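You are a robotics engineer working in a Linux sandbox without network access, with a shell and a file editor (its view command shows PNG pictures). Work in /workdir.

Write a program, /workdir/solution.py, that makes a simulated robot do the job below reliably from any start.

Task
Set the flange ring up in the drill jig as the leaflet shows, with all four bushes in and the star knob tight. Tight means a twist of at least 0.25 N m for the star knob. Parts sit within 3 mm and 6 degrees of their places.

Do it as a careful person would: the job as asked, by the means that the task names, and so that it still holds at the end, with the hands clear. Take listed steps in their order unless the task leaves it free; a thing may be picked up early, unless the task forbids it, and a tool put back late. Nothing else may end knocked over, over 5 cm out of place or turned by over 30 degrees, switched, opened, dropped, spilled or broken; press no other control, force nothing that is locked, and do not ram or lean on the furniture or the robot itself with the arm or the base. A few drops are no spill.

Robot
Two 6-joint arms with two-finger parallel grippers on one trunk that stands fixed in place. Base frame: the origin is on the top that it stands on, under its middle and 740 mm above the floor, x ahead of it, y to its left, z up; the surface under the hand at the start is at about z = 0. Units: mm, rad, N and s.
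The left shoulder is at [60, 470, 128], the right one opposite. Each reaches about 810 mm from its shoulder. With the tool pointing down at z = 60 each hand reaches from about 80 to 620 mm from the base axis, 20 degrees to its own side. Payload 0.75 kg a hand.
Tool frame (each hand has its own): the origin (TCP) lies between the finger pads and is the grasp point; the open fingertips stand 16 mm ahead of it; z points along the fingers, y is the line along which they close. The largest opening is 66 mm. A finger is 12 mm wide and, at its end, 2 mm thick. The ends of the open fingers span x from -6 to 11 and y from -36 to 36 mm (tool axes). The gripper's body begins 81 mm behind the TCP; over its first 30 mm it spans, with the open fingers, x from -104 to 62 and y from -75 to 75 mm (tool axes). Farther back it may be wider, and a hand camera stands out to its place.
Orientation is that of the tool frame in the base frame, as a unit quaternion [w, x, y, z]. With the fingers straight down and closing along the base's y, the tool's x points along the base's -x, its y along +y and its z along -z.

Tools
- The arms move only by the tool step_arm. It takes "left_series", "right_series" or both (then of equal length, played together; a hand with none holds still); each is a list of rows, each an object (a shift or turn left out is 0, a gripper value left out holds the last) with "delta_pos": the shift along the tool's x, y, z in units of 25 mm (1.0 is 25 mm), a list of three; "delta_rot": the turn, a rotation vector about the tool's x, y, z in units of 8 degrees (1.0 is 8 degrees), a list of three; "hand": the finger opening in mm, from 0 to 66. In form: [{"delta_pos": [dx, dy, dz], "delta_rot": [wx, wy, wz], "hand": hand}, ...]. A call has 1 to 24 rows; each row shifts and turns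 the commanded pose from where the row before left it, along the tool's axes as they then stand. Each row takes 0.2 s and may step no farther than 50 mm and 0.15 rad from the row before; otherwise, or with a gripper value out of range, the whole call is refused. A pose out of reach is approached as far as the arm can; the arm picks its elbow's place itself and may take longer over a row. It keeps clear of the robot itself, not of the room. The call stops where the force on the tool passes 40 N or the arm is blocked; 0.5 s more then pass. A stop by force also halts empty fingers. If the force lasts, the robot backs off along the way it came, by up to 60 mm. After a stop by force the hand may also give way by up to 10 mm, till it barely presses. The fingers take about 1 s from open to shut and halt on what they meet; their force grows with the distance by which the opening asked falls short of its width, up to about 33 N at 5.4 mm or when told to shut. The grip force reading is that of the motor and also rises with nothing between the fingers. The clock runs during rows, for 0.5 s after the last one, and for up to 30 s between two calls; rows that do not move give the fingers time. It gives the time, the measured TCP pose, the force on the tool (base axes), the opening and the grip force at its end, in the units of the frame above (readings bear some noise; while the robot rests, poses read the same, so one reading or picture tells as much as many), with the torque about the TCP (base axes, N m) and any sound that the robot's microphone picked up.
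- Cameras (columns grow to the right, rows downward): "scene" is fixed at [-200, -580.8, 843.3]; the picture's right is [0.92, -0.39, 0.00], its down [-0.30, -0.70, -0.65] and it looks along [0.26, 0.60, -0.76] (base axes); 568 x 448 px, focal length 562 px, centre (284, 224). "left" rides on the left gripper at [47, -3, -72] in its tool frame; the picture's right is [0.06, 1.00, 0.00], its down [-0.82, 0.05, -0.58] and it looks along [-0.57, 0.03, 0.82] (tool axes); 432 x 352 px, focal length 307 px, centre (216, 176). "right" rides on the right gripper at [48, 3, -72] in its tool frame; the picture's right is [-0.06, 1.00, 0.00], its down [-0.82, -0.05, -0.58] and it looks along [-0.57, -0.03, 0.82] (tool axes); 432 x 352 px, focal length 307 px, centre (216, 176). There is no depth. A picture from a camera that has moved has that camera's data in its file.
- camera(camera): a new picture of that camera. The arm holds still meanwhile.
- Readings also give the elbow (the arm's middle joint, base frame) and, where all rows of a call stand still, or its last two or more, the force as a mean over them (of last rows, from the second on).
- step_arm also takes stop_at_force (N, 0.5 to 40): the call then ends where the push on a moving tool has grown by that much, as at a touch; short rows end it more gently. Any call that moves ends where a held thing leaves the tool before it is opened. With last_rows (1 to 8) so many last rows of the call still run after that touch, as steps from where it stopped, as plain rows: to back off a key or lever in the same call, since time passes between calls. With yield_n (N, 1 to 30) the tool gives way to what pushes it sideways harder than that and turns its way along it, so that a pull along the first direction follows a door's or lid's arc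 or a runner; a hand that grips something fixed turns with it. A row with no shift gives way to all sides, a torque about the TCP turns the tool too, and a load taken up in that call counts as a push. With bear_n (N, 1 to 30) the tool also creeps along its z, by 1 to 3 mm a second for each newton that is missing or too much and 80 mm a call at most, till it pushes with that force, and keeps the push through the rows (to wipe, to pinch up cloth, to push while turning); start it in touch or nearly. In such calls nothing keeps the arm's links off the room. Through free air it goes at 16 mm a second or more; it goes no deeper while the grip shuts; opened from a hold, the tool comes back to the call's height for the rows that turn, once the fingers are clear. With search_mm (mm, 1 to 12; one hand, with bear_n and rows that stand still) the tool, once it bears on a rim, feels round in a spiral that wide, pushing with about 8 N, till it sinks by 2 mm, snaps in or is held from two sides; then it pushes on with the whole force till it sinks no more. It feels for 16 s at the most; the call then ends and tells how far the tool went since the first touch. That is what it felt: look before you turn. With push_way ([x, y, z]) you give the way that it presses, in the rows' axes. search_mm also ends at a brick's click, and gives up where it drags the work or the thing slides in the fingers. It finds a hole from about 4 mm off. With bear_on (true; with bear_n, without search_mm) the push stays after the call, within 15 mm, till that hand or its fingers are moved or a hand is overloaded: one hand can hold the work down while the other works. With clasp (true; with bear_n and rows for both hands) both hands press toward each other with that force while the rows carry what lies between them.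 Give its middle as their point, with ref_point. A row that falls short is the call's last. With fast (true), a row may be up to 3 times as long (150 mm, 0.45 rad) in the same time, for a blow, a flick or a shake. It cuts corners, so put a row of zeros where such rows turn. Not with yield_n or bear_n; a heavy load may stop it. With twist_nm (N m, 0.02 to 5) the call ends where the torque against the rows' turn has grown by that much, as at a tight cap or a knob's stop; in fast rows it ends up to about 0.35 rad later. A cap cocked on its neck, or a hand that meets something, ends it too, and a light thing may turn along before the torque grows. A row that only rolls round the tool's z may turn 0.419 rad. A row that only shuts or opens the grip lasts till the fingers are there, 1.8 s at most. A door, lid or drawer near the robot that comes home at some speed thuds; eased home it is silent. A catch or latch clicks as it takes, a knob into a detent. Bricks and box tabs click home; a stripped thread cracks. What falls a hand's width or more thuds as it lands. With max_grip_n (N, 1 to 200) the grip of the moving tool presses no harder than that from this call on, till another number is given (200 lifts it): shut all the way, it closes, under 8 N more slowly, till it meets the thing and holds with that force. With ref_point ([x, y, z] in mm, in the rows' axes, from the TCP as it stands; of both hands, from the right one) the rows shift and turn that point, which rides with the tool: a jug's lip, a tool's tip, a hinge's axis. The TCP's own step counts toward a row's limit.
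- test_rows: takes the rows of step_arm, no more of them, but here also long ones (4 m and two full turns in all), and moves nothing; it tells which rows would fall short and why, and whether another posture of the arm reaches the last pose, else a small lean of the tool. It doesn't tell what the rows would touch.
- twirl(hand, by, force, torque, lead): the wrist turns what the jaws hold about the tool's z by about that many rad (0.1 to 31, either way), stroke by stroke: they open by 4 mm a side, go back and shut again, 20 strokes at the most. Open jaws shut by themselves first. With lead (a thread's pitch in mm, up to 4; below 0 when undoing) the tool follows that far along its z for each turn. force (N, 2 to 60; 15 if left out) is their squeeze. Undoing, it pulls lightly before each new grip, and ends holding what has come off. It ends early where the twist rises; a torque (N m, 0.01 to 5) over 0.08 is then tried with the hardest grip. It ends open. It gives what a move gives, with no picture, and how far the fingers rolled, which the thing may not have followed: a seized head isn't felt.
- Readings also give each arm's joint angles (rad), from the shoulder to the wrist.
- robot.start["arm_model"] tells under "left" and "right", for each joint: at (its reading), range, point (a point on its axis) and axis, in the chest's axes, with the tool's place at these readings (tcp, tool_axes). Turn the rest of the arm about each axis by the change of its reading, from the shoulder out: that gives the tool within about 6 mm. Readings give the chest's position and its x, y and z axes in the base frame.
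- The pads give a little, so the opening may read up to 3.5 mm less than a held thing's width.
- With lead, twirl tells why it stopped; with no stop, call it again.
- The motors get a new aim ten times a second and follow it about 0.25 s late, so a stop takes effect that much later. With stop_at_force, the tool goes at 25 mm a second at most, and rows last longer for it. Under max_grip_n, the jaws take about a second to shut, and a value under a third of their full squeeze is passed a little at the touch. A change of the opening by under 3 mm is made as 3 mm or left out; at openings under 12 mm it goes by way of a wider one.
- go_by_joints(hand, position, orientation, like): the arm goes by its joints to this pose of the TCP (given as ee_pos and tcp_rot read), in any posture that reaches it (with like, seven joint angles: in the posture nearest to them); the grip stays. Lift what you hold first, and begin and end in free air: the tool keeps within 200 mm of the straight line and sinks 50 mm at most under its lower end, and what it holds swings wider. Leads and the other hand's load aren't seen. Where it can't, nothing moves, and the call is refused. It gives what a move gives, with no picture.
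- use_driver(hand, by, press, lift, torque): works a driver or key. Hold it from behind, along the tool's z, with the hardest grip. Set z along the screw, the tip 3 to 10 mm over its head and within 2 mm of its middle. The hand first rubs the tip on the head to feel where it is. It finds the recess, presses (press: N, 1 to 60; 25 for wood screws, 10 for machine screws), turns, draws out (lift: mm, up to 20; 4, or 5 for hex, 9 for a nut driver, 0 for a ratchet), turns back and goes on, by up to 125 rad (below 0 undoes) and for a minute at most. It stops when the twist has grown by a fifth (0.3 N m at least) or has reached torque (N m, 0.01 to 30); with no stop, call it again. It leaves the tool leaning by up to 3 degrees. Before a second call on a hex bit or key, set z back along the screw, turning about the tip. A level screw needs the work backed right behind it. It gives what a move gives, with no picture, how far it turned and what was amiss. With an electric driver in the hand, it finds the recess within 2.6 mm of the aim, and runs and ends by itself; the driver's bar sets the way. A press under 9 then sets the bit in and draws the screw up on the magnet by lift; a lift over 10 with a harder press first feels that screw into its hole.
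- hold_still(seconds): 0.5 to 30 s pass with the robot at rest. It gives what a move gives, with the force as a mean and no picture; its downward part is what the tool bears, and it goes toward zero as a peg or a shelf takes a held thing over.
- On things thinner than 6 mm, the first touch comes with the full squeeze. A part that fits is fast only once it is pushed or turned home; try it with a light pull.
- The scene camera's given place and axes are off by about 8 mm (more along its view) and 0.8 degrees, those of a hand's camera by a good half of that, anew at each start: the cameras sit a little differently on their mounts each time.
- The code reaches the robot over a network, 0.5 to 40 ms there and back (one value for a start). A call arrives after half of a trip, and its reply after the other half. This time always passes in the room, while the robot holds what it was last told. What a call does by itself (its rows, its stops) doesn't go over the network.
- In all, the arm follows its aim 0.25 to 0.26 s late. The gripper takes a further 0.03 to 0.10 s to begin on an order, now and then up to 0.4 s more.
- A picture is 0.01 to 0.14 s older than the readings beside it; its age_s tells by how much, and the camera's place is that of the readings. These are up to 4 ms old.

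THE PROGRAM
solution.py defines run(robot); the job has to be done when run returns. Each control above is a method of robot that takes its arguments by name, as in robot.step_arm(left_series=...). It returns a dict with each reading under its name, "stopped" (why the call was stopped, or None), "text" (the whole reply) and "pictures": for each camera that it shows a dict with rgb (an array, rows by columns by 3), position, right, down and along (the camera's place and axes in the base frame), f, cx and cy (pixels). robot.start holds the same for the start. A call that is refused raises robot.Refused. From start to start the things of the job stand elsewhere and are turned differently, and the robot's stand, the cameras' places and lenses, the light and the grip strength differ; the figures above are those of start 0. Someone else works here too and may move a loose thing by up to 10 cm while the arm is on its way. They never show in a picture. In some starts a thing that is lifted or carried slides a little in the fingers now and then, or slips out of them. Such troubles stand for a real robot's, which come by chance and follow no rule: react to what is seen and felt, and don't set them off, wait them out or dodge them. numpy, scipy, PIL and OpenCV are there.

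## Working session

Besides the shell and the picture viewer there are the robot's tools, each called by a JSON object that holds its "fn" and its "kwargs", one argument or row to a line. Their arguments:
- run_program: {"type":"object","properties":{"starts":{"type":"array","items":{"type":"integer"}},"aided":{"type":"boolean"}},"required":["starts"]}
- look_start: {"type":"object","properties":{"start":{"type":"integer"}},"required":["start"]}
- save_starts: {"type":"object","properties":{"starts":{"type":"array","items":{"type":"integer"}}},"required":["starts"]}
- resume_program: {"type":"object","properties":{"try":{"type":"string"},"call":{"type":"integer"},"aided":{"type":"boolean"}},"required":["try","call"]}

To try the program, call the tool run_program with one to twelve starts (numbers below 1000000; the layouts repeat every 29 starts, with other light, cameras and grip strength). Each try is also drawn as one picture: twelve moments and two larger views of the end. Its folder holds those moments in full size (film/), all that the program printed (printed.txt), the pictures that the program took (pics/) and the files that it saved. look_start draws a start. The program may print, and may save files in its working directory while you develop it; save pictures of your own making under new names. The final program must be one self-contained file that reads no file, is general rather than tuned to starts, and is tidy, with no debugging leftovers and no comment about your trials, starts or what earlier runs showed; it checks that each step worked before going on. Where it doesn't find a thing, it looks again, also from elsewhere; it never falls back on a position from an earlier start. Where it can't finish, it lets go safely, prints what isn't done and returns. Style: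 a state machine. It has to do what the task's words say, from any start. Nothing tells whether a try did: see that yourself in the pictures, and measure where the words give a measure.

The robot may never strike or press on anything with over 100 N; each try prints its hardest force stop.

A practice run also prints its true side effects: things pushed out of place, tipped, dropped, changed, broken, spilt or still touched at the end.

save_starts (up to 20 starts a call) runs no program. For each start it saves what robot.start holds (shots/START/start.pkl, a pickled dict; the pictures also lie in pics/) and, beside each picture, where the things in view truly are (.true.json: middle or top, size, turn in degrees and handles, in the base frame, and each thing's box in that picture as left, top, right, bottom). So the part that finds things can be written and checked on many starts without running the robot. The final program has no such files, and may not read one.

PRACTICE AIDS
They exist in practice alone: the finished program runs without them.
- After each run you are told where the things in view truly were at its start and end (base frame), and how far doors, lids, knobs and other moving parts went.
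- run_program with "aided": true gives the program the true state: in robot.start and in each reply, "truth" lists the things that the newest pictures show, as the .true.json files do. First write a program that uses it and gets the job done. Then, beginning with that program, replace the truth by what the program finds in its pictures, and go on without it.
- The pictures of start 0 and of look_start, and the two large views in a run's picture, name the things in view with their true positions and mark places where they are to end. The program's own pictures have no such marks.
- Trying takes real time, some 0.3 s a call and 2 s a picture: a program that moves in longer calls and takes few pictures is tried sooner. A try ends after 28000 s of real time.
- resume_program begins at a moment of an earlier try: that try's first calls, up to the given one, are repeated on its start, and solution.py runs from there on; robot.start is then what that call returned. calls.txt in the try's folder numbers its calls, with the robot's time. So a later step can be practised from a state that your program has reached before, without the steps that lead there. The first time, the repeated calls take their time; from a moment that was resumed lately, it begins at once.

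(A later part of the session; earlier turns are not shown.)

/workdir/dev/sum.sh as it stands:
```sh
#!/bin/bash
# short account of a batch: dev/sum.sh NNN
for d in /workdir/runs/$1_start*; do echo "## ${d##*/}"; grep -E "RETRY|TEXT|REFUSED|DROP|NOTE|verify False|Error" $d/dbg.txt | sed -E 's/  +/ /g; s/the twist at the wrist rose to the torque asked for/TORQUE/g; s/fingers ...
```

{"fn": "run_program", "kwargs": {
  "starts": [0,7,13,15,1015,1051,1057,1093],
  "aided": true
}}

```text
start 0: the program ran to its end; ended at 703 s after 445 calls; force stops 0; side effects: none; picture: runs/017_start0/film.png
truly, at the start (base frame, mm): jig base middle [155.0, 47.0, 47.0], turned -90.0 degrees; rest button middle [52.0, 333.0, 17.0], turned -103.0 degrees; rest button middle [41.0, 286.0, 17.0], turned -103.0 degrees; rest button middle [31.0, 240.0, 17.0], turned -103.0 degrees; centring boss middle [164.0, 194.0, 25.0], turned -85.0 degrees; flange ring middle [262.0, 366.0, 8.0], turned -90.0 degrees; bush plate middle [279.0, -181.0, 14.0], turned -74.0 degrees; drill bush middle [78.0, -167.0, 18.0], turned -92.0 degrees; drill bush middle [76.0, -215.0, 18.0], turned -92.0 degrees; drill bush middle [74.0, -263.0, 18.0], turned -92.0 degrees; drill bush middle [73.0, -311.0, 18.0], turned -92.0 degrees; thrust collar middle [169.0, -130.0, 6.0], turned -64.0 degrees; star knob middle [148.0, -248.0, 14.0], turned -79.0 degrees; leaflet middle [485.0, 124.0, 133.0], turned -91.0 degrees; bush stand middle [75.0, -239.0, 8.0], turned -92.0 degrees; button stand middle [41.0, 286.0, 8.0], turned -103.0 degrees
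truly, at the end (base frame, mm): jig base middle [155.0, 47.0, 47.0], turned -90.0 degrees; centring boss middle [155.0, 60.0, 41.0], turned -99.0 degrees; flange ring middle [155.0, 60.0, 36.0], turned -136.0 degrees; bush plate middle [155.0, 44.0, 58.0], turned -90.0 degrees; drill bush middle [127.0, 89.0, 58.0], turned -69.0 degrees; drill bush middle [119.0, -41.0, 9.0], turned -91.0 degrees; drill bush middle [184.0, 89.0, 58.0], turned 50.0 degrees; drill bush middle [184.0, 32.0, 57.0], turned -47.0 degrees; thrust collar middle [169.0, -130.0, 6.0], turned -64.0 degrees; star knob middle [148.0, -248.0, 14.0], turned -79.0 degrees; bush stand middle [75.0, -239.0, 8.0], turned -92.0 degrees; button stand middle [41.0, 287.0, 8.0], turned -103.0 degrees; leaflet middle [485.0, 124.0, 133.0], turned -91.0 degrees
Not done: drill bush 4 in its place, thrust collar in its place, star knob in its place, star knob tight
calls 446 pics 115 real 1019

start 7: the program ran to its end; ended at 841 s after 495 calls; force stops 0; side effects: none; picture: runs/017_start7/film.png
truly, at the start (base frame, mm): jig base middle [145.0, -47.0, 47.0], turned 90.0 degrees; rest button middle [217.0, -297.0, 17.0], turned 76.0 degrees; rest button middle [229.0, -250.0, 17.0], turned 76.0 degrees; rest button middle [240.0, -204.0, 17.0], turned 76.0 degrees; centring boss middle [-4.0, -102.0, 25.0], turned 92.0 degrees; flange ring middle [8.0, -305.0, 8.0], turned 98.0 degrees; bush plate middle [29.0, 172.0, 14.0], turned 117.0 degrees; drill bush middle [295.0, -1.0, 18.0], turned 99.0 degrees; drill bush middle [287.0, 46.0, 18.0], turned 99.0 degrees; drill bush middle [279.0, 94.0, 18.0], turned 99.0 degrees; drill bush middle [271.0, 141.0, 18.0], turned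 99.0 degrees; thrust collar middle [202.0, 92.0, 6.0], turned 56.0 degrees; star knob middle [225.0, 275.0, 14.0], turned 126.0 degrees; bush stand middle [283.0, 70.0, 8.0], turned 99.0 degrees; button stand middle [229.0, -250.0, 8.0], turned 76.0 degrees
truly, at the end (base frame, mm): jig base middle [145.0, -44.0, 47.0], turned 88.0 degrees; bush plate middle [145.0, -42.0, 58.0], turned 88.0 degrees; drill bush middle [117.0, -29.0, 57.0], turned 111.0 degrees; drill bush middle [115.0, -85.0, 57.0], turned 62.0 degrees; drill bush middle [172.0, -86.0, 57.0], turned 81.0 degrees; drill bush middle [174.0, -30.0, 57.0], turned 24.0 degrees; thrust collar middle [144.0, -57.0, 78.0], turned 99.0 degrees; star knob middle [144.0, -57.0, 98.0], turned 5.0 degrees; button stand middle [229.0, -250.0, 8.0], turned 76.0 degrees; bush stand middle [282.0, 71.0, 8.0], turned 99.0 degrees
The flange ring is set up and the star knob is tight.
calls 496 pics 116 real 1251

start 13: the program ran to its end; ended at 567 s after 394 calls; force stops 0; side effects: none; picture: runs/017_start13/film.png
truly, at the start (base frame, mm): jig base middle [145.0, 3.0, 47.0], turned 90.0 degrees; rest button middle [206.0, -257.0, 17.0], turned 70.0 degrees; rest button middle [222.0, -212.0, 17.0], turned 70.0 degrees; rest button middle [238.0, -167.0, 17.0], turned 70.0 degrees; centring boss middle [43.0, -143.0, 25.0], turned 65.0 degrees; flange ring middle [35.0, -297.0, 8.0], turned 105.0 degrees; bush plate middle [21.0, 189.0, 14.0], turned 108.0 degrees; drill bush middle [225.0, 195.0, 18.0], turned 90.0 degrees; drill bush middle [225.0, 243.0, 18.0], turned 90.0 degrees; drill bush middle [226.0, 291.0, 18.0], turned 90.0 degrees; drill bush middle [226.0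, 339.0, 18.0], turned 90.0 degrees; thrust collar middle [293.0, 109.0, 6.0], turned 101.0 degrees; star knob middle [91.0, 339.0, 14.0], turned 55.0 degrees; bush stand middle [225.0, 267.0, 8.0], turned 90.0 degrees; button stand middle [222.0, -212.0, 8.0], turned 70.0 degrees
truly, at the end (base frame, mm): jig base middle [145.0, 3.0, 47.0], turned 90.0 degrees; flange ring middle [145.0, -10.0, 36.0], turned 92.0 degrees; bush plate middle [145.0, 6.0, 58.0], turned 90.0 degrees; drill bush middle [117.0, 18.0, 57.0], turned 107.0 degrees; drill bush middle [117.0, -39.0, 57.0], turned 44.0 degrees; drill bush middle [174.0, -38.0, 57.0], turned 66.0 degrees; drill bush middle [174.0, 18.0, 57.0], turned 1.0 degrees; thrust collar middle [145.0, -10.0, 78.0], turned 69.0 degrees; star knob middle [91.0, 339.0, 14.0], turned 55.0 degrees; bush stand middle [224.0, 269.0, 8.0], turned 89.0 degrees; button stand middle [222.0, -212.0, 8.0], turned 70.0 degrees
Not done: star knob in its place, star knob tight
calls 395 pics 87 real 910

start 15: the program ran to its end; ended at 830 s after 485 calls; force stops 0; side effects: none; picture: runs/017_start15/film.png
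truly, at the start (base frame, mm): jig base middle [155.0, 47.0, 47.0], turned -90.0 degrees; rest button middle [115.0, 174.0, 17.0], turned -65.0 degrees; centring boss middle [218.0, 239.0, 25.0], turned -92.0 degrees; flange ring middle [242.0, 363.0, 8.0], turned -63.0 degrees; bush plate middle [243.0, -139.0, 14.0], turned -75.0 degrees; drill bush middle [-4.0, -95.0, 18.0], turned -79.0 degrees; drill bush middle [5.0, -142.0, 18.0], turned -79.0 degrees; drill bush middle [15.0, -189.0, 18.0], turned -79.0 degrees; drill bush middle [24.0, -236.0, 18.0], turned -79.0 degrees; thrust collar middle [110.0, -132.0, 6.0], turned -115.0 degrees; star knob middle [104.0, -284.0, 14.0], turned -57.0 degrees; leaflet middle [464.0, -29.0, 133.0], turned -98.0 degrees; button stand middle [95.0, 218.0, 8.0], turned -65.0 degrees; bush stand middle [10.0, -165.0, 8.0], turned -79.0 degrees
truly, at the end (base frame, mm): jig base middle [154.0, 44.0, 47.0], turned -90.0 degrees; rest button middle [133.0, 21.0, 17.0], turned 90.0 degrees; centring boss middle [154.0, 57.0, 41.0], turned -121.0 degrees; flange ring middle [155.0, 57.0, 36.0], turned -115.0 degrees; bush plate middle [154.0, 41.0, 58.0], turned -90.0 degrees; drill bush middle [126.0, 29.0, 57.0], turned 88.0 degrees; drill bush middle [126.0, 86.0, 57.0], turned -100.0 degrees; drill bush middle [183.0, 29.0, 57.0], turned -45.0 degrees; thrust collar middle [154.0, 57.0, 78.0], turned -111.0 degrees; star knob middle [154.0, 57.0, 98.0], turned 46.0 degrees; button stand middle [95.0, 219.0, 8.0], turned -65.0 degrees; bush stand middle [10.0, -167.0, 8.0], turned -79.0 degrees; leaflet middle [464.0, -29.0, 133.0], turned -98.0 degrees
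The flange ring is set up and the star knob is tight.
calls 486 pics 115 real 1205

start 1015: the program ran to its end; ended at 762 s after 495 calls; force stops 0; side effects: jig plate is still touched; jig plate does not stay where it was left; picture: runs/017_start1015/film.png
truly, at the start (base frame, mm): jig base middle [155.0, 47.0, 47.0], turned -90.0 degrees; rest button middle [52.0, 333.0, 17.0], turned -103.0 degrees; rest button middle [41.0, 286.0, 17.0], turned -103.0 degrees; rest button middle [31.0, 240.0, 17.0], turned -103.0 degrees; centring boss middle [164.0, 194.0, 25.0], turned -85.0 degrees; flange ring middle [262.0, 366.0, 8.0], turned -90.0 degrees; bush plate middle [279.0, -181.0, 14.0], turned -74.0 degrees; drill bush middle [78.0, -167.0, 18.0], turned -92.0 degrees; drill bush middle [76.0, -215.0, 18.0], turned -92.0 degrees; drill bush middle [74.0, -263.0, 18.0], turned -92.0 degrees; drill bush middle [73.0, -311.0, 18.0], turned -92.0 degrees; thrust collar middle [169.0, -130.0, 6.0], turned -64.0 degrees; star knob middle [148.0, -248.0, 14.0], turned -79.0 degrees; leaflet middle [485.0, 124.0, 133.0], turned -91.0 degrees; bush stand middle [75.0, -239.0, 8.0], turned -92.0 degrees
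truly, at the end (base frame, mm): jig base middle [155.0, 47.0, 47.0], turned -90.0 degrees; centring boss middle [155.0, 59.0, 41.0], turned -96.0 degrees; flange ring middle [155.0, 60.0, 40.0], turned -160.0 degrees; bush plate middle [292.0, -215.0, 113.0], turned -116.0 degrees; drill bush middle [78.0, -167.0, 18.0], turned -92.0 degrees; drill bush middle [76.0, -215.0, 18.0], turned -92.0 degrees; drill bush middle [74.0, -263.0, 18.0], turned -92.0 degrees; drill bush middle [73.0, -311.0, 18.0], turned -92.0 degrees; thrust collar middle [169.0, -130.0, 6.0], turned -64.0 degrees; star knob middle [148.0, -248.0, 14.0], turned -79.0 degrees; bush stand middle [75.0, -239.0, 8.0], turned -92.0 degrees; button stand middle [42.0, 289.0, 8.0], turned -102.0 degrees; leaflet middle [485.0, 124.0, 133.0], turned -91.0 degrees
Not done: bush plate in its place, drill bush 1 in its place, drill bush 2 in its place, drill bush 3 in its place, drill bush 4 in its place, thrust collar in its place, star knob in its place, star knob tight
calls 496 pics 134 real 1096

start 1051: the program ran to its end; ended at 1512 s after 743 calls; force stops 0; side effects: jig bush on the floor; picture: runs/017_start1051/film.png
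truly, at the start (base frame, mm): jig base middle [145.0, -47.0, 47.0], turned 90.0 degrees; rest button middle [217.0, -297.0, 17.0], turned 76.0 degrees; rest button middle [229.0, -250.0, 17.0], turned 76.0 degrees; rest button middle [240.0, -204.0, 17.0], turned 76.0 degrees; centring boss middle [-4.0, -102.0, 25.0], turned 92.0 degrees; flange ring middle [8.0, -305.0, 8.0], turned 98.0 degrees; bush plate middle [29.0, 172.0, 14.0], turned 117.0 degrees; drill bush middle [295.0, -1.0, 18.0], turned 99.0 degrees; drill bush middle [287.0, 46.0, 18.0], turned 99.0 degrees; drill bush middle [279.0, 94.0, 18.0], turned 99.0 degrees; drill bush middle [271.0, 141.0, 18.0], turned 99.0 degrees; thrust collar middle [202.0, 92.0, 6.0], turned 56.0 degrees; star knob middle [225.0, 275.0, 14.0], turned 126.0 degrees; bush stand middle [283.0, 70.0, 8.0], turned 99.0 degrees; button stand middle [229.0, -250.0, 8.0], turned 76.0 degrees
truly, at the end (base frame, mm): jig base middle [153.0, -94.0, 47.0], turned 91.0 degrees; rest button middle [349.0, -267.0, 11.0], turned 65.0 degrees; flange ring middle [153.0, -108.0, 35.0], turned 70.0 degrees; bush plate middle [153.0, -92.0, 58.0], turned 90.0 degrees; drill bush middle [124.0, -80.0, 59.0], turned 106.0 degrees; drill bush middle [181.0, -136.0, 55.0], turned -55.0 degrees; drill bush middle [181.0, -80.0, 57.0], turned 11.0 degrees; thrust collar middle [153.0, -108.0, 77.0], turned -130.0 degrees; star knob middle [307.0, -91.0, 14.0], turned 151.0 degrees; button stand middle [228.0, -249.0, 8.0], turned 77.0 degrees; bush stand middle [284.0, 68.0, 8.0], turned 100.0 degrees
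skipped rest button 2
skipped drill bush 2
Not done: star knob tight
calls 744 pics 142 real 1778

start 1057: the program ran to its end; ended at 504 s after 290 calls; force stops 0; side effects: none; picture: runs/017_start1057/film.png
truly, at the start (base frame, mm): jig base middle [145.0, 3.0, 47.0], turned 90.0 degrees; rest button middle [206.0, -257.0, 17.0], turned 70.0 degrees; rest button middle [222.0, -212.0, 17.0], turned 70.0 degrees; rest button middle [238.0, -167.0, 17.0], turned 70.0 degrees; centring boss middle [43.0, -143.0, 25.0], turned 65.0 degrees; flange ring middle [35.0, -297.0, 8.0], turned 105.0 degrees; bush plate middle [21.0, 189.0, 14.0], turned 108.0 degrees; drill bush middle [225.0, 195.0, 18.0], turned 90.0 degrees; drill bush middle [225.0, 243.0, 18.0], turned 90.0 degrees; drill bush middle [226.0, 291.0, 18.0], turned 90.0 degrees; drill bush middle [226.0, 339.0, 18.0], turned 90.0 degrees; thrust collar middle [293.0, 109.0, 6.0], turned 101.0 degrees; star knob middle [91.0, 339.0, 14.0], turned 55.0 degrees; bush stand middle [225.0, 267.0, 8.0], turned 90.0 degrees; button stand middle [222.0, -212.0, 8.0], turned 70.0 degrees
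truly, at the end (base frame, mm): jig base middle [145.0, 3.0, 47.0], turned 90.0 degrees; rest button middle [232.0, -185.0, 24.0], turned -150.0 degrees; rest button middle [166.0, -46.0, 27.0], turned 114.0 degrees; rest button middle [166.0, 26.0, 17.0], turned -123.0 degrees; centring boss middle [145.0, -10.0, 41.0], turned 69.0 degrees; flange ring middle [137.0, -10.0, 43.0], turned 89.0 degrees; bush plate middle [21.0, 189.0, 14.0], turned 108.0 degrees; drill bush middle [225.0, 195.0, 18.0], turned 90.0 degrees; drill bush middle [225.0, 243.0, 18.0], turned 90.0 degrees; drill bush middle [226.0, 291.0, 18.0], turned 90.0 degrees; drill bush middle [226.0, 339.0, 18.0], turned 90.0 degrees; thrust collar middle [293.0, 109.0, 6.0], turned 101.0 degrees; star knob middle [91.0, 339.0, 14.0], turned 55.0 degrees; bush stand middle [225.0, 267.0, 8.0], turned 90.0 degrees; button stand middle [221.0, -213.0, 8.0], turned 71.0 degrees
skipped rest button 1
Not done: flange ring in its place, bush plate in its place, drill bush 1 in its place, drill bush 2 in its place, drill bush 3 in its place, drill bush 4 in its place, thrust collar in its place, star knob in its place, star knob tight
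calls 291 pics 58 real 748

start 1093: the program ran to its end; ended at 868 s after 512 calls; force stops 0; side effects: none; picture: runs/017_start1093/film.png
truly, at the start (base frame, mm): jig base middle [145.0, 53.0, 47.0], turned 90.0 degrees; rest button middle [274.0, -215.0, 17.0], turned 82.0 degrees; rest button middle [280.0, -167.0, 17.0], turned 82.0 degrees; rest button middle [287.0, -120.0, 17.0], turned 82.0 degrees; centring boss middle [138.0, -119.0, 25.0], turned 100.0 degrees; flange ring middle [134.0, -286.0, 8.0], turned 80.0 degrees; bush plate middle [42.0, 281.0, 14.0], turned 101.0 degrees; drill bush middle [331.0, 165.0, 18.0], turned 92.0 degrees; drill bush middle [330.0, 213.0, 18.0], turned 92.0 degrees; drill bush middle [328.0, 261.0, 18.0], turned 92.0 degrees; drill bush middle [327.0, 309.0, 18.0], turned 92.0 degrees; thrust collar middle [156.0, 192.0, 6.0], turned 76.0 degrees; star knob middle [168.0, 302.0, 14.0], turned 54.0 degrees; bush stand middle [329.0, 237.0, 8.0], turned 92.0 degrees; button stand middle [280.0, -167.0, 8.0], turned 82.0 degrees
truly, at the end (base frame, mm): jig base middle [142.0, 62.0, 47.0], turned 88.0 degrees; flange ring middle [142.0, 49.0, 36.0], turned 106.0 degrees; bush plate middle [142.0, 65.0, 58.0], turned 89.0 degrees; drill bush middle [114.0, 78.0, 57.0], turned -158.0 degrees; drill bush middle [113.0, 22.0, 57.0], turned 144.0 degrees; drill bush middle [170.0, 21.0, 57.0], turned -176.0 degrees; drill bush middle [171.0, 77.0, 57.0], turned 123.0 degrees; thrust collar middle [142.0, 49.0, 78.0], turned 59.0 degrees; star knob middle [141.0, 49.0, 98.0], turned -175.0 degrees; bush stand middle [329.0, 237.0, 8.0], turned 92.0 degrees; button stand middle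 [280.0, -167.0, 8.0], turned 83.0 degrees
The flange ring is set up and the star knob is tight.
calls 513 pics 121 real 1257
```

```bash
cd /workdir; dev/sum.sh 017 130 14
```

```text
## 017_start0
[93] TEXT step_arm None left hand out of reach, approached as far as the arm can: row 23 (row 23: the arm would meet the robot's b
[93] RETRY rest button 3 recover
[202] RETRY bush plate align
[212] RETRY bush plate carry
[283] RETRY drill bush 2 align
[294] RETRY drill bush 2 carry
[325] TEXT step_arm stopped in row 19 (right hand): the held thing left the tool heard: thud stopped in row 19 (right hand): the h
[325] RETRY drill bush 3 recover
[338] RETRY drill bush 3 search
[348] NOTE confirm True drill bush 3 [ 80. -162. 21.] 0 [ 79. -167. 16.] 3
[372] RETRY drill bush 3 align
[389] RETRY drill bush 4 search
[399] RETRY drill bush 4 search
[409] RETRY drill bush 4 search
## 017_start1015
[51] DROP rest button 1 [196. 66. 129.]
[53] RETRY rest button 1 recover
[63] RETRY rest button 1 search
[71] NOTE confirm True rest button 1 [196. 84. 22.] 6 [196. 85. 26.] 6
[106] DROP rest button 2 [ 39. 287. 24.]
[108] RETRY rest button 2 recover
[117] RETRY rest button 2 search
[125] NOTE confirm True rest button 2 [ 39. 286. 16.] 6 [ 39. 285. 17.] 0
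[153] TEXT step_arm None left hand out of reach, approached as far as the arm can: row 23 (row 23: the arm would meet the robot's 
[153] RETRY rest button 3 recover
[169] DROP rest button 3 [155. 208. 131.]
[171] RETRY rest button 3 recover
[181] RETRY rest button 3 search
[189] NOTE confirm True rest button 3 [136. 296. 1.] 5 [136. 296. 1.] 3
## 017_start1051
[80] DROP rest button 2 [ 219. -226. 130.]
[82] RETRY rest button 2 recover
[91] RETRY rest button 2 search
[99] NOTE confirm True rest button 2 [ 179. -128. 4.] 49 [ 168. -128. -0.] 65
[99] RETRY rest button 2 plan
[99] plan right plan lean 0 roll 4 126 tilt 65 NOTE detour
[99] plan right give_up lean 0 roll 4 126 tilt 65 NOTE detour
[99] NOTE skipped rest button 2
[123] RETRY rest button 3 align
[266] DROP drill bush 2 [259. -13. 130.]
[268] RETRY drill bush 2 recover
[277] RETRY drill bush 2 search
[288] NOTE confirm True drill bush 2 [333. -65. 3.] 87 [331. -69. 2.] 71
[294] RETRY drill bush 2 search
## 017_start1057
[51] DROP rest button 1 [ 198. -128. 132.]
[53] RETRY rest button 1 recover
[62] RETRY rest button 1 search
[70] NOTE confirm True rest button 1 [ 226. -186. 18.] 91 [ 228. -183. 20.] 88
[70] RETRY rest button 1 plan
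[70] plan right plan lean 0 roll -121 -117 tilt 88 NOTE detour
[70] plan right give_up lean 0 roll -121 -117 tilt 88 NOTE detour
[70] NOTE skipped rest button 1
[85] DROP rest button 2 [164. -49. 122.]
[87] RETRY rest button 2 recover
[96] RETRY rest button 2 search
[104] NOTE confirm True rest button 2 [128. -57. 16.] 4 [128. -57. 16.] 1
[203] DROP flange ring [176. -17. 139.]
[205] RETRY flange ring recover
## 017_start1093
[225] RETRY drill bush 1 align
[234] RETRY drill bush 1 carry
[246] RETRY drill bush 1 align
[285] RETRY drill bush 2 align
[343] DROP drill bush 4 [176. 75. 83.]
[345] RETRY drill bush 4 recover
## 017_start13
[331] TEXT step_arm None left hand out of reach, approached as far as the arm can: row 1 (row 1: the arm would meet the robot's bo
[331] RETRY star knob recover
[336] TEXT step_arm None left hand out of reach, approached as far as the arm can: row 11 (row 11: the arm would meet the robot's 
[336] RETRY star knob recover
[341] TEXT step_arm None left hand out of reach, approached as far as the arm can: row 11 (row 11: the arm would meet the robot's 
[341] RETRY star knob recover
[346] TEXT step_arm None left hand out of reach, approached as far as the arm can: row 11 (row 11: the arm would meet the robot's 
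[346] RETRY star knob recover
[351] TEXT step_arm None left hand out of reach, approached as far as the arm can: row 11 (row 11: the arm would meet the robot's 
[351] RETRY star knob recover
[356] TEXT step_arm None left hand out of reach, approached as far as the arm can: row 11 (row 11: the arm would meet the robot's 
[356] RETRY star knob recover
[361] TEXT step_arm None left hand out of reach, approached as far as the arm can: row 11 (row 11: the arm would meet the robot's 
[361] RETRY star knob recover
## 017_start15
[176] RETRY bush plate search
[183] NOTE confirm True bush plate [ 224. -212. 2.] 0 [ 224. -212. 2.] 0
[261] RETRY drill bush 2 align
## 017_start7
[117] NOTE unreachable [ -6. -99. 31.] l short: row 9, 10, 11, 12, 13, 14 (row 9: the arm would meet the robot's body; short by 6.
[193] RETRY bush plate align
[225] RETRY drill bush 1 align
```

```bash
cd /workdir; wc -l src/*.py dev/*.py; cat src/1_geometry.py
```

```text
   361 src/1_geometry.py
   285 src/2_vision.py
   254 src/3_belief.py
   277 src/4_arm.py
   490 src/5_job.py
    11 dev/c1.py
  1667 dev/core.py
    11 dev/g1.py
    39 dev/g2.py
    18 dev/g3.py
    36 dev/g4.py
    54 dev/g5.py
    30 dev/g6.py
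   114 dev/geo.py
    23 dev/h1.py
    17 dev/k1.py
    27 dev/k2.py
    29 dev/k3.py
    24 dev/k4.py
    13 dev/k5.py
    51 dev/mock.py
    14 dev/mont.py
    27 dev/p_drop.py
    26 dev/p_geo.py
    23 dev/p_knob.py
    23 dev/p_lean.py
    21 dev/p_stats.py
    17 dev/pics.py
    68 dev/probe_base.py
    18 dev/replay.py
    19 dev/t1.py
    22 dev/t2.py
    24 dev/t3.py
    30 dev/t4.py
    56 dev/wrap.py
  4219 total
"""Set the flange ring up in the drill jig, in the order of the leaflet.

Three rest buttons, centring boss, flange ring, bush plate, four drill bushes,
thrust collar and star knob go on one after the other, then the knob is
tightened. Outline models of the parts are fitted to the pictures; one Kalman
filter turns these fits into the places of the parts and into the errors of the
arms' readings. The job itself is the state machine in class Job.

Units: mm, rad, N. Poses are 4 x 4 matrices.
"""
import itertools
from collections import Counter
from contextlib import suppress
from dataclasses import dataclass
from functools import cache, cached_property

import cv2
import numpy as np
from scipy.ndimage import gaussian_filter1d
from scipy.spatial.transform import Rotation

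DEG = np.pi / 180


# ---------------------------------------------------------------- poses

def rot_x(angle):
    c, s = np.cos(angle), np.sin(angle)
    return np.array([[1, 0, 0], [0, c, -s], [0, s, c]])


def rot_y(angle):
    c, s = np.cos(angle), np.sin(angle)
    return np.array([[c, 0, s], [0, 1, 0], [-s, 0, c]])


def rot_z(angle):
    c, s = np.cos(angle), np.sin(angle)
    return np.array([[c, -s, 0], [s, c, 0], [0, 0, 1]])


def make_pose(position=(0, 0, 0), rotation=None):
    pose = np.eye(4)
    pose[:3, 3] = position
    if rotation is not None:
        pose[:3, :3] = rotation
    return pose


def level_pose(x=0.0, y=0.0, z=0.0, yaw=0.0):
    return make_pose((x, y, z), rot_z(yaw))


def raised(pose, height):
    return level_pose(z=height) @ pose


def inverse(pose):
    return make_pose(-pose[:3, :3].T @ pose[:3, 3], pose[:3, :3].T)


def from_twist(twist):
    """Pose for a shift and a rotation vector, six numbers in all."""
    return make_pose(twist[:3], cv2.Rodrigues(np.array(twist[3:], float))[0])


def to_twist(pose):
    return np.r_[pose[:3, 3], Rotation.from_matrix(pose[:3, :3]).as_rotvec()]


def adjoint(pose):
    """Matrix that carries a small twist out of the pose's own frame."""
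    rotation = pose[:3, :3]
    lever = np.cross(pose[:3, 3], rotation.T).T
    return np.block([[rotation, lever], [np.zeros((3, 3)), rotation]])


def transform(pose, points):
    return np.asarray(points) @ pose[:3, :3].T + pose[:3, 3]


def wrap(angle):
    return (angle + np.pi) % (2 * np.pi) - np.pi


def yaw_of(pose):
    """Heading of a level part, or of a hand that points down."""
    return np.arctan2(-pose[0, 1], pose[1, 1])


def tilt_of(pose):
    return np.arccos(np.clip(pose[2, 2], -1, 1))


def spread(across, up, tilt_deg, yaw_deg):
    """Standard deviations of a twist."""
    return np.array([across, across, up, tilt_deg * DEG, tilt_deg * DEG, yaw_deg * DEG])


# ---------------------------------------------------------------- part models

def ring_points(radius, z, count=8, x=0.0, y=0.0):
    angles = np.arange(count) * 2 * np.pi / count
    return np.c_[x + radius * np.cos(angles), y + radius * np.sin(angles), np.full(count, z)]


def edge_samples(start, end, spacing, sure=True):
    """Rows of point, step along the edge, and whether the edge always shows."""
    start, end = np.array(start, float), np.array(end, float)
    count = max(1, round(np.linalg.norm(end - start) / spacing))
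    step = (end - start) / count
    points = start + (np.arange(count)[:, None] + 0.5) * step
    return np.c_[points, np.tile(np.r_[step, sure], (count, 1))]


class Shape:
    """How a part looks: its edges, the upright cylinders it is made of, its colours."""

    def __init__(self, radius, height, period=0.0, tilts_deg=(0,)):
        self.radius, self.height = radius, height
        self.period = period                      # turn after which it looks the same; 0 if round
        self.tilts = np.array(tilts_deg) * DEG    # in which it may come to lie after a fall
        self.edges = np.zeros((0, 7))
        self.walls, self.solids, self.patches = [], [], []

    def add_rim(self, radius, z, x=0.0, y=0.0, sure=True):
        count = int(14 * np.sqrt(radius))
        points = ring_points(radius, z, count, x, y)
        steps = (np.roll(points, -1, 0) - np.roll(points, 1, 0)) / 2
        self.edges = np.r_[self.edges, np.c_[points, steps, np.full(count, sure)]]

    def add_outline(self, corners, z, sure=True):
        for start, end in zip(corners, np.roll(corners, -1, 0)):
            self.edges = np.r_[self.edges, edge_samples([*start, z], [*end, z], 3.5, sure)]

    def add_slab(self, left, right, half_width, corner, z):
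        inner = half_width - corner
        half = [(right, inner), (right - corner, half_width), (left + corner, half_width), (left, inner)]
        self.add_outline(half + [(x, -y) for x, y in half[::-1]], z)

    def add_post(self, radius, low, high, x=0.0, bore=0.0, wall=True):
        self.solids.append((x, radius, bore, low, high))
        if wall:
            self.walls.append((x, radius, low + 1, high - 1))

    def add_patch(self, material, points):
        self.patches.append((material, np.array(points, float)))

    @property
    def material(self):
        return self.patches[0][0]

    def edges_from(self, eye):
        """All edges, with the cylinders' flanks as they show from this eye point."""
        edges = [self.edges]
        for x, radius, low, high in self.walls:
            distance = np.hypot(eye[0] - x, eye[1])
            if distance > 1.2 * radius:
                for side in (-1, 1):
                    angle = np.arctan2(eye[1], eye[0] - x) + side * np.arccos(radius / distance)
                    foot = x + radius * np.cos(angle), radius * np.sin(angle)
                    edges.append(edge_samples([*foot, low], [*foot, high], 2.5, sure=False))
        return np.vstack(edges)

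    def hides(self, points, eye, margin):
        """Which points lie behind the part, if it were wider by the margin."""
        hidden = np.zeros(len(points), bool)
        ray = eye - points
        rise = np.where(abs(ray[:, 2]) < 1e-6, 1e-6, ray[:, 2])
        for x, radius, bore, low, high in self.solids:
            levels = np.array([[low + 0.3], [high - 0.3]])
            enter, leave = np.sort(np.clip((levels - points[:, 2]) / rise, 0, 1), axis=0)
            offset, run = points[:, :2] - (x, 0), ray[:, :2]
            nearest = np.clip(-(offset * run).sum(1) / ((run ** 2).sum(1) + 1e-9), enter, leave)
            near, first, last = (np.linalg.norm(offset + t[:, None] * run, axis=1)
                                 for t in (nearest, enter, leave))
            hidden |= (leave > enter) & (near < radius + margin) & (np.maximum(first, last) > bore - margin)
        return hidden

    def distance(self, points):
        """Rough distance of points from the part; below zero inside it."""
        x, radius, bore, low, high = np.array(self.solids).T[..., None]
        out, z = np.hypot(points[:, 0] - x, points[:, 1]), points[:, 2]
        return np.max([out - radius, np.where(bore > 0, bore - out, -radius), z - high, low - z], axis=0).min(0)

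    def depth(self, tilt):
        """How far the part reaches below its origin when it is tilted."""
        return max(radius * np.sin(tilt) - z * np.cos(tilt) for _, radius, _, *ends in self.solids for z in ends)


JIG_TOP, STUD_TOP, PIN_X = 16.0, 94.0, 72.0
BUTTON_HOLES = [(42 * np.cos(a * DEG), 42 * np.sin(a * DEG)) for a in (90, 210, 330)]
BUSH_HOLES = [(40 * np.cos(a * DEG), 40 * np.sin(a * DEG)) for a in (45, 135, 225, 315)]
STAND_TOP, STAND_PITCH = 16.0, 48.0
PLATE_TOP = 12.0
PEG_TILTS = (0, 40, 70, 90, 125, 180)


def stand_slots(count):
    return (np.arange(count) - (count - 1) / 2) * STAND_PITCH


def jig_shape():
    shape = Shape(100, STUD_TOP, 2 * np.pi)
    shape.add_slab(-63.7, 89.7, 61.7, 7.9, JIG_TOP - 0.1)
    for x, y in BUTTON_HOLES:
        shape.add_rim(4.3, JIG_TOP - 0.3, x, y)
    for x in (0, 26):
        shape.add_post(63, 0, JIG_TOP - 0.5, x, wall=False)
    shape.add_post(5.8, JIG_TOP, 81)
    shape.add_post(4.8, 81, STUD_TOP - 1, wall=False)
    shape.add_rim(4.0, STUD_TOP, sure=False)
    shape.add_post(8.7, JIG_TOP, 42, PIN_X)
    shape.add_rim(8.7, 42, PIN_X, sure=False)
    shape.add_post(4.8, 42, 63, PIN_X)
    shape.add_rim(3.1, 64.6, PIN_X, sure=False)
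    shape.add_patch("iron", [(x, y, JIG_TOP) for x in (-54, -20, 48, 80) for y in (-52, -20, 20, 52)])
    shape.add_patch("bench", [(x, y, 0) for x in (-50, 13, 76) for y in (-80, 80)]
                    + [(x, y, 0) for x in (-82, 108) for y in (-45, 0, 45)])
    return shape


def stand_shape(count):
    end = stand_slots(count)[-1] + 22
    shape = Shape(end, STAND_TOP, np.pi)
    shape.add_slab(-end, end, 22, 5.1, STAND_TOP - 0.2)
    for x in stand_slots(count):
        shape.add_post(22, 0, STAND_TOP - 0.5, x, wall=False)
    shape.add_patch("wood", [(x, y, STAND_TOP) for x in stand_slots(count - 1) for y in (-14, 0, 14)])
    shape.add_patch("bench", [(x, y, 4) for x in stand_slots(count) for y in (-36, 36)])
    for side in (-1, 1):
        shape.add_patch("wood", [(side * (end - 7), y, STAND_TOP) for y in (-14, 14)])
        shape.add_patch("bench", [(side * (end + 10), y, z) for y in (-12, 0, 12) for z in (0, STAND_TOP)])
    return shape


def button_shape():
    shape = Shape(8, 12, tilts_deg=PEG_TILTS)
    shape.add_post(8, 0, 11.5)
    shape.add_rim(7.9, 11.55)
    shape.add_rim(7.8, 0.3, sure=False)
    shape.add_post(4, -10, 0)
    shape.add_rim(3.5, -9.7, sure=False)
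    shape.add_patch("black", ring_points(4.5, 12))
    return shape


def bush_shape():
    shape = Shape(9, 14, tilts_deg=PEG_TILTS)
    shape.add_post(9, 0, 13.4, bore=4.2)
    shape.add_rim(8.5, 14)
    shape.add_rim(8.8, 0.3, sure=False)
    shape.add_rim(4.0, 14, sure=False)
    shape.add_rim(3.2, 13.1)
    shape.add_post(6, -11, 0, bore=3.2)
    shape.add_rim(5.5, -10.7, sure=False)
    shape.add_rim(3.2, -11)
    shape.add_patch("steel", ring_points(6.2, 14))
    shape.add_patch("dark", ring_points(1, 13.5, 3))
    return shape


def boss_shape():
    shape = Shape(28.5, 50, tilts_deg=(0, 20, 90))
    shape.add_post(28.5, 0, 22.5)
    shape.add_post(26.7, 22.5, 26, wall=False)
    shape.add_post(11.9, 26, 48.5, bore=6.5)
    shape.add_rim(28.5, 22.3, sure=False)
    shape.add_rim(26.7, 26)
    shape.add_rim(10.5, 50)
    shape.add_rim(6.9, 50)
    shape.add_patch("steel", np.r_[ring_points(21, 26), ring_points(9, 50, 4)])
    shape.add_patch("bench", ring_points(46, 10, 12))
    return shape


def flange_shape():
    shape = Shape(51, 16, tilts_deg=(0, 20))
    shape.add_post(51, 0, 15.7, bore=29.3)
    shape.add_rim(50.6, 16)
    shape.add_rim(29.7, 16)
    shape.add_patch("steel", ring_points(40, 16, 12))
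    shape.add_patch("bench", ring_points(66, 6, 12))
    shape.add_patch("bench", ring_points(10, 8, 4))
    return shape


def plate_shape():
    shape = Shape(60, 28, 2 * np.pi)
    flank = np.arccos(40 / PIN_X)
    back, nose = np.linspace(flank, 2 * np.pi - flank, 66), np.linspace(-flank, flank, 10)
    shape.add_outline(np.r_[np.c_[np.cos(back), np.sin(back)] * 53.5,
                            np.c_[np.cos(nose), np.sin(nose)] * 13.5 + (PIN_X, 0)], PLATE_TOP)
    for share in (0, 0.25, 0.5, 0.75, 1):
        shape.add_post(53.5 - 40 * share, 0, PLATE_TOP, PIN_X * share, wall=False)
    for x, y in BUSH_HOLES:
        shape.add_rim(7.25, PLATE_TOP, x, y)
    shape.add_rim(6.35, PLATE_TOP, PIN_X)
    shape.add_post(17.2, PLATE_TOP, 27, bore=12.5)
    shape.add_rim(17.3, 27.2, sure=False)
    shape.add_rim(12.5, 27.2)
    shape.add_patch("red", [*ring_points(46, PLATE_TOP, 4), *ring_points(27, PLATE_TOP, 4)])
    shape.add_patch("red", [(58, 10, PLATE_TOP), (58, -10, PLATE_TOP), (82, 0, PLATE_TOP)])
    shape.add_patch("bench", [*ring_points(68, 4, 12)[2:11], (70, 36, 4), (70, -36, 4), (100, 0, 4)])
    return shape


def collar_shape():
    shape = Shape(18, 12, tilts_deg=(0, 25, 55, 85))
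    shape.add_post(18, 0, 11.5, bore=7.4)
    shape.add_rim(17.5, 12)
    shape.add_rim(18, 0.5, sure=False)
    shape.add_rim(7.35, 12)
    shape.add_rim(6.3, 10.9, sure=False)
    shape.add_patch("brass", ring_points(12.5, 12))
    shape.add_patch("bench", ring_points(30, 5, 10))
    return shape


def knob_outline(mean=22.45, swing=1.8, count=80):
    angles = np.arange(count) * 2 * np.pi / count
    radii = mean + swing * np.cos(5 * angles) - 0.25 * np.cos(10 * angles)
    return radii[:, None] * np.c_[np.cos(angles), np.sin(angles)]


def knob_shape():
    shape = Shape(24, 28, 2 * np.pi / 5, (0, 45, 85, 180))
    shape.add_post(23, 12, 24.7, wall=False)
    shape.add_post(13, 0, 12, wall=False)
    shape.add_post(19, 24.7, 28, wall=False)
    shape.add_outline(knob_outline(), 24.7)
    shape.add_outline(knob_outline(19.8, 1.57), 28, sure=False)
    shape.add_rim(8.6, 28)
    shape.add_rim(6.3, 28)
    shape.add_patch("black", ring_points(15, 28, 10))
    shape.add_patch("brass", ring_points(7.5, 28))
    shape.add_patch("bench", ring_points(40, 16, 10))
    return shape


def finger_corners(gap, side):
    """Outline of a finger as the hand camera sees it, from between the fingertips."""
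    inner = gap / 2
    corners = np.array([(-26.3, inner + 6, -60), (-4.8, inner, 0), (4.8, inner, 0),
                        (4.8, inner + 2.7, 0), (17.5, inner + 27.2, -60)])
    return corners * (1, side, 1)


def fingers_shape(gap):
    shape = Shape(0, 0)
    for side in (-1, 1):
        far_root, far_tip, near_tip, outer_tip, near_root = finger_corners(gap, side)
        for start, end in ((far_tip, (far_tip + far_root) / 2), (far_tip, near_tip),
                           (outer_tip, (3 * outer_tip + near_root) / 4)):
            samples = edge_samples(start, end, 0.8)[1:-1]
            shape.edges = np.r_[shape.edges, samples]
            inward = (-1.5, 0, 0) if start is outer_tip else (0, 1.5 * side, 0)
            shape.add_patch("finger", samples[::3, :3] + inward)
    return shape
```

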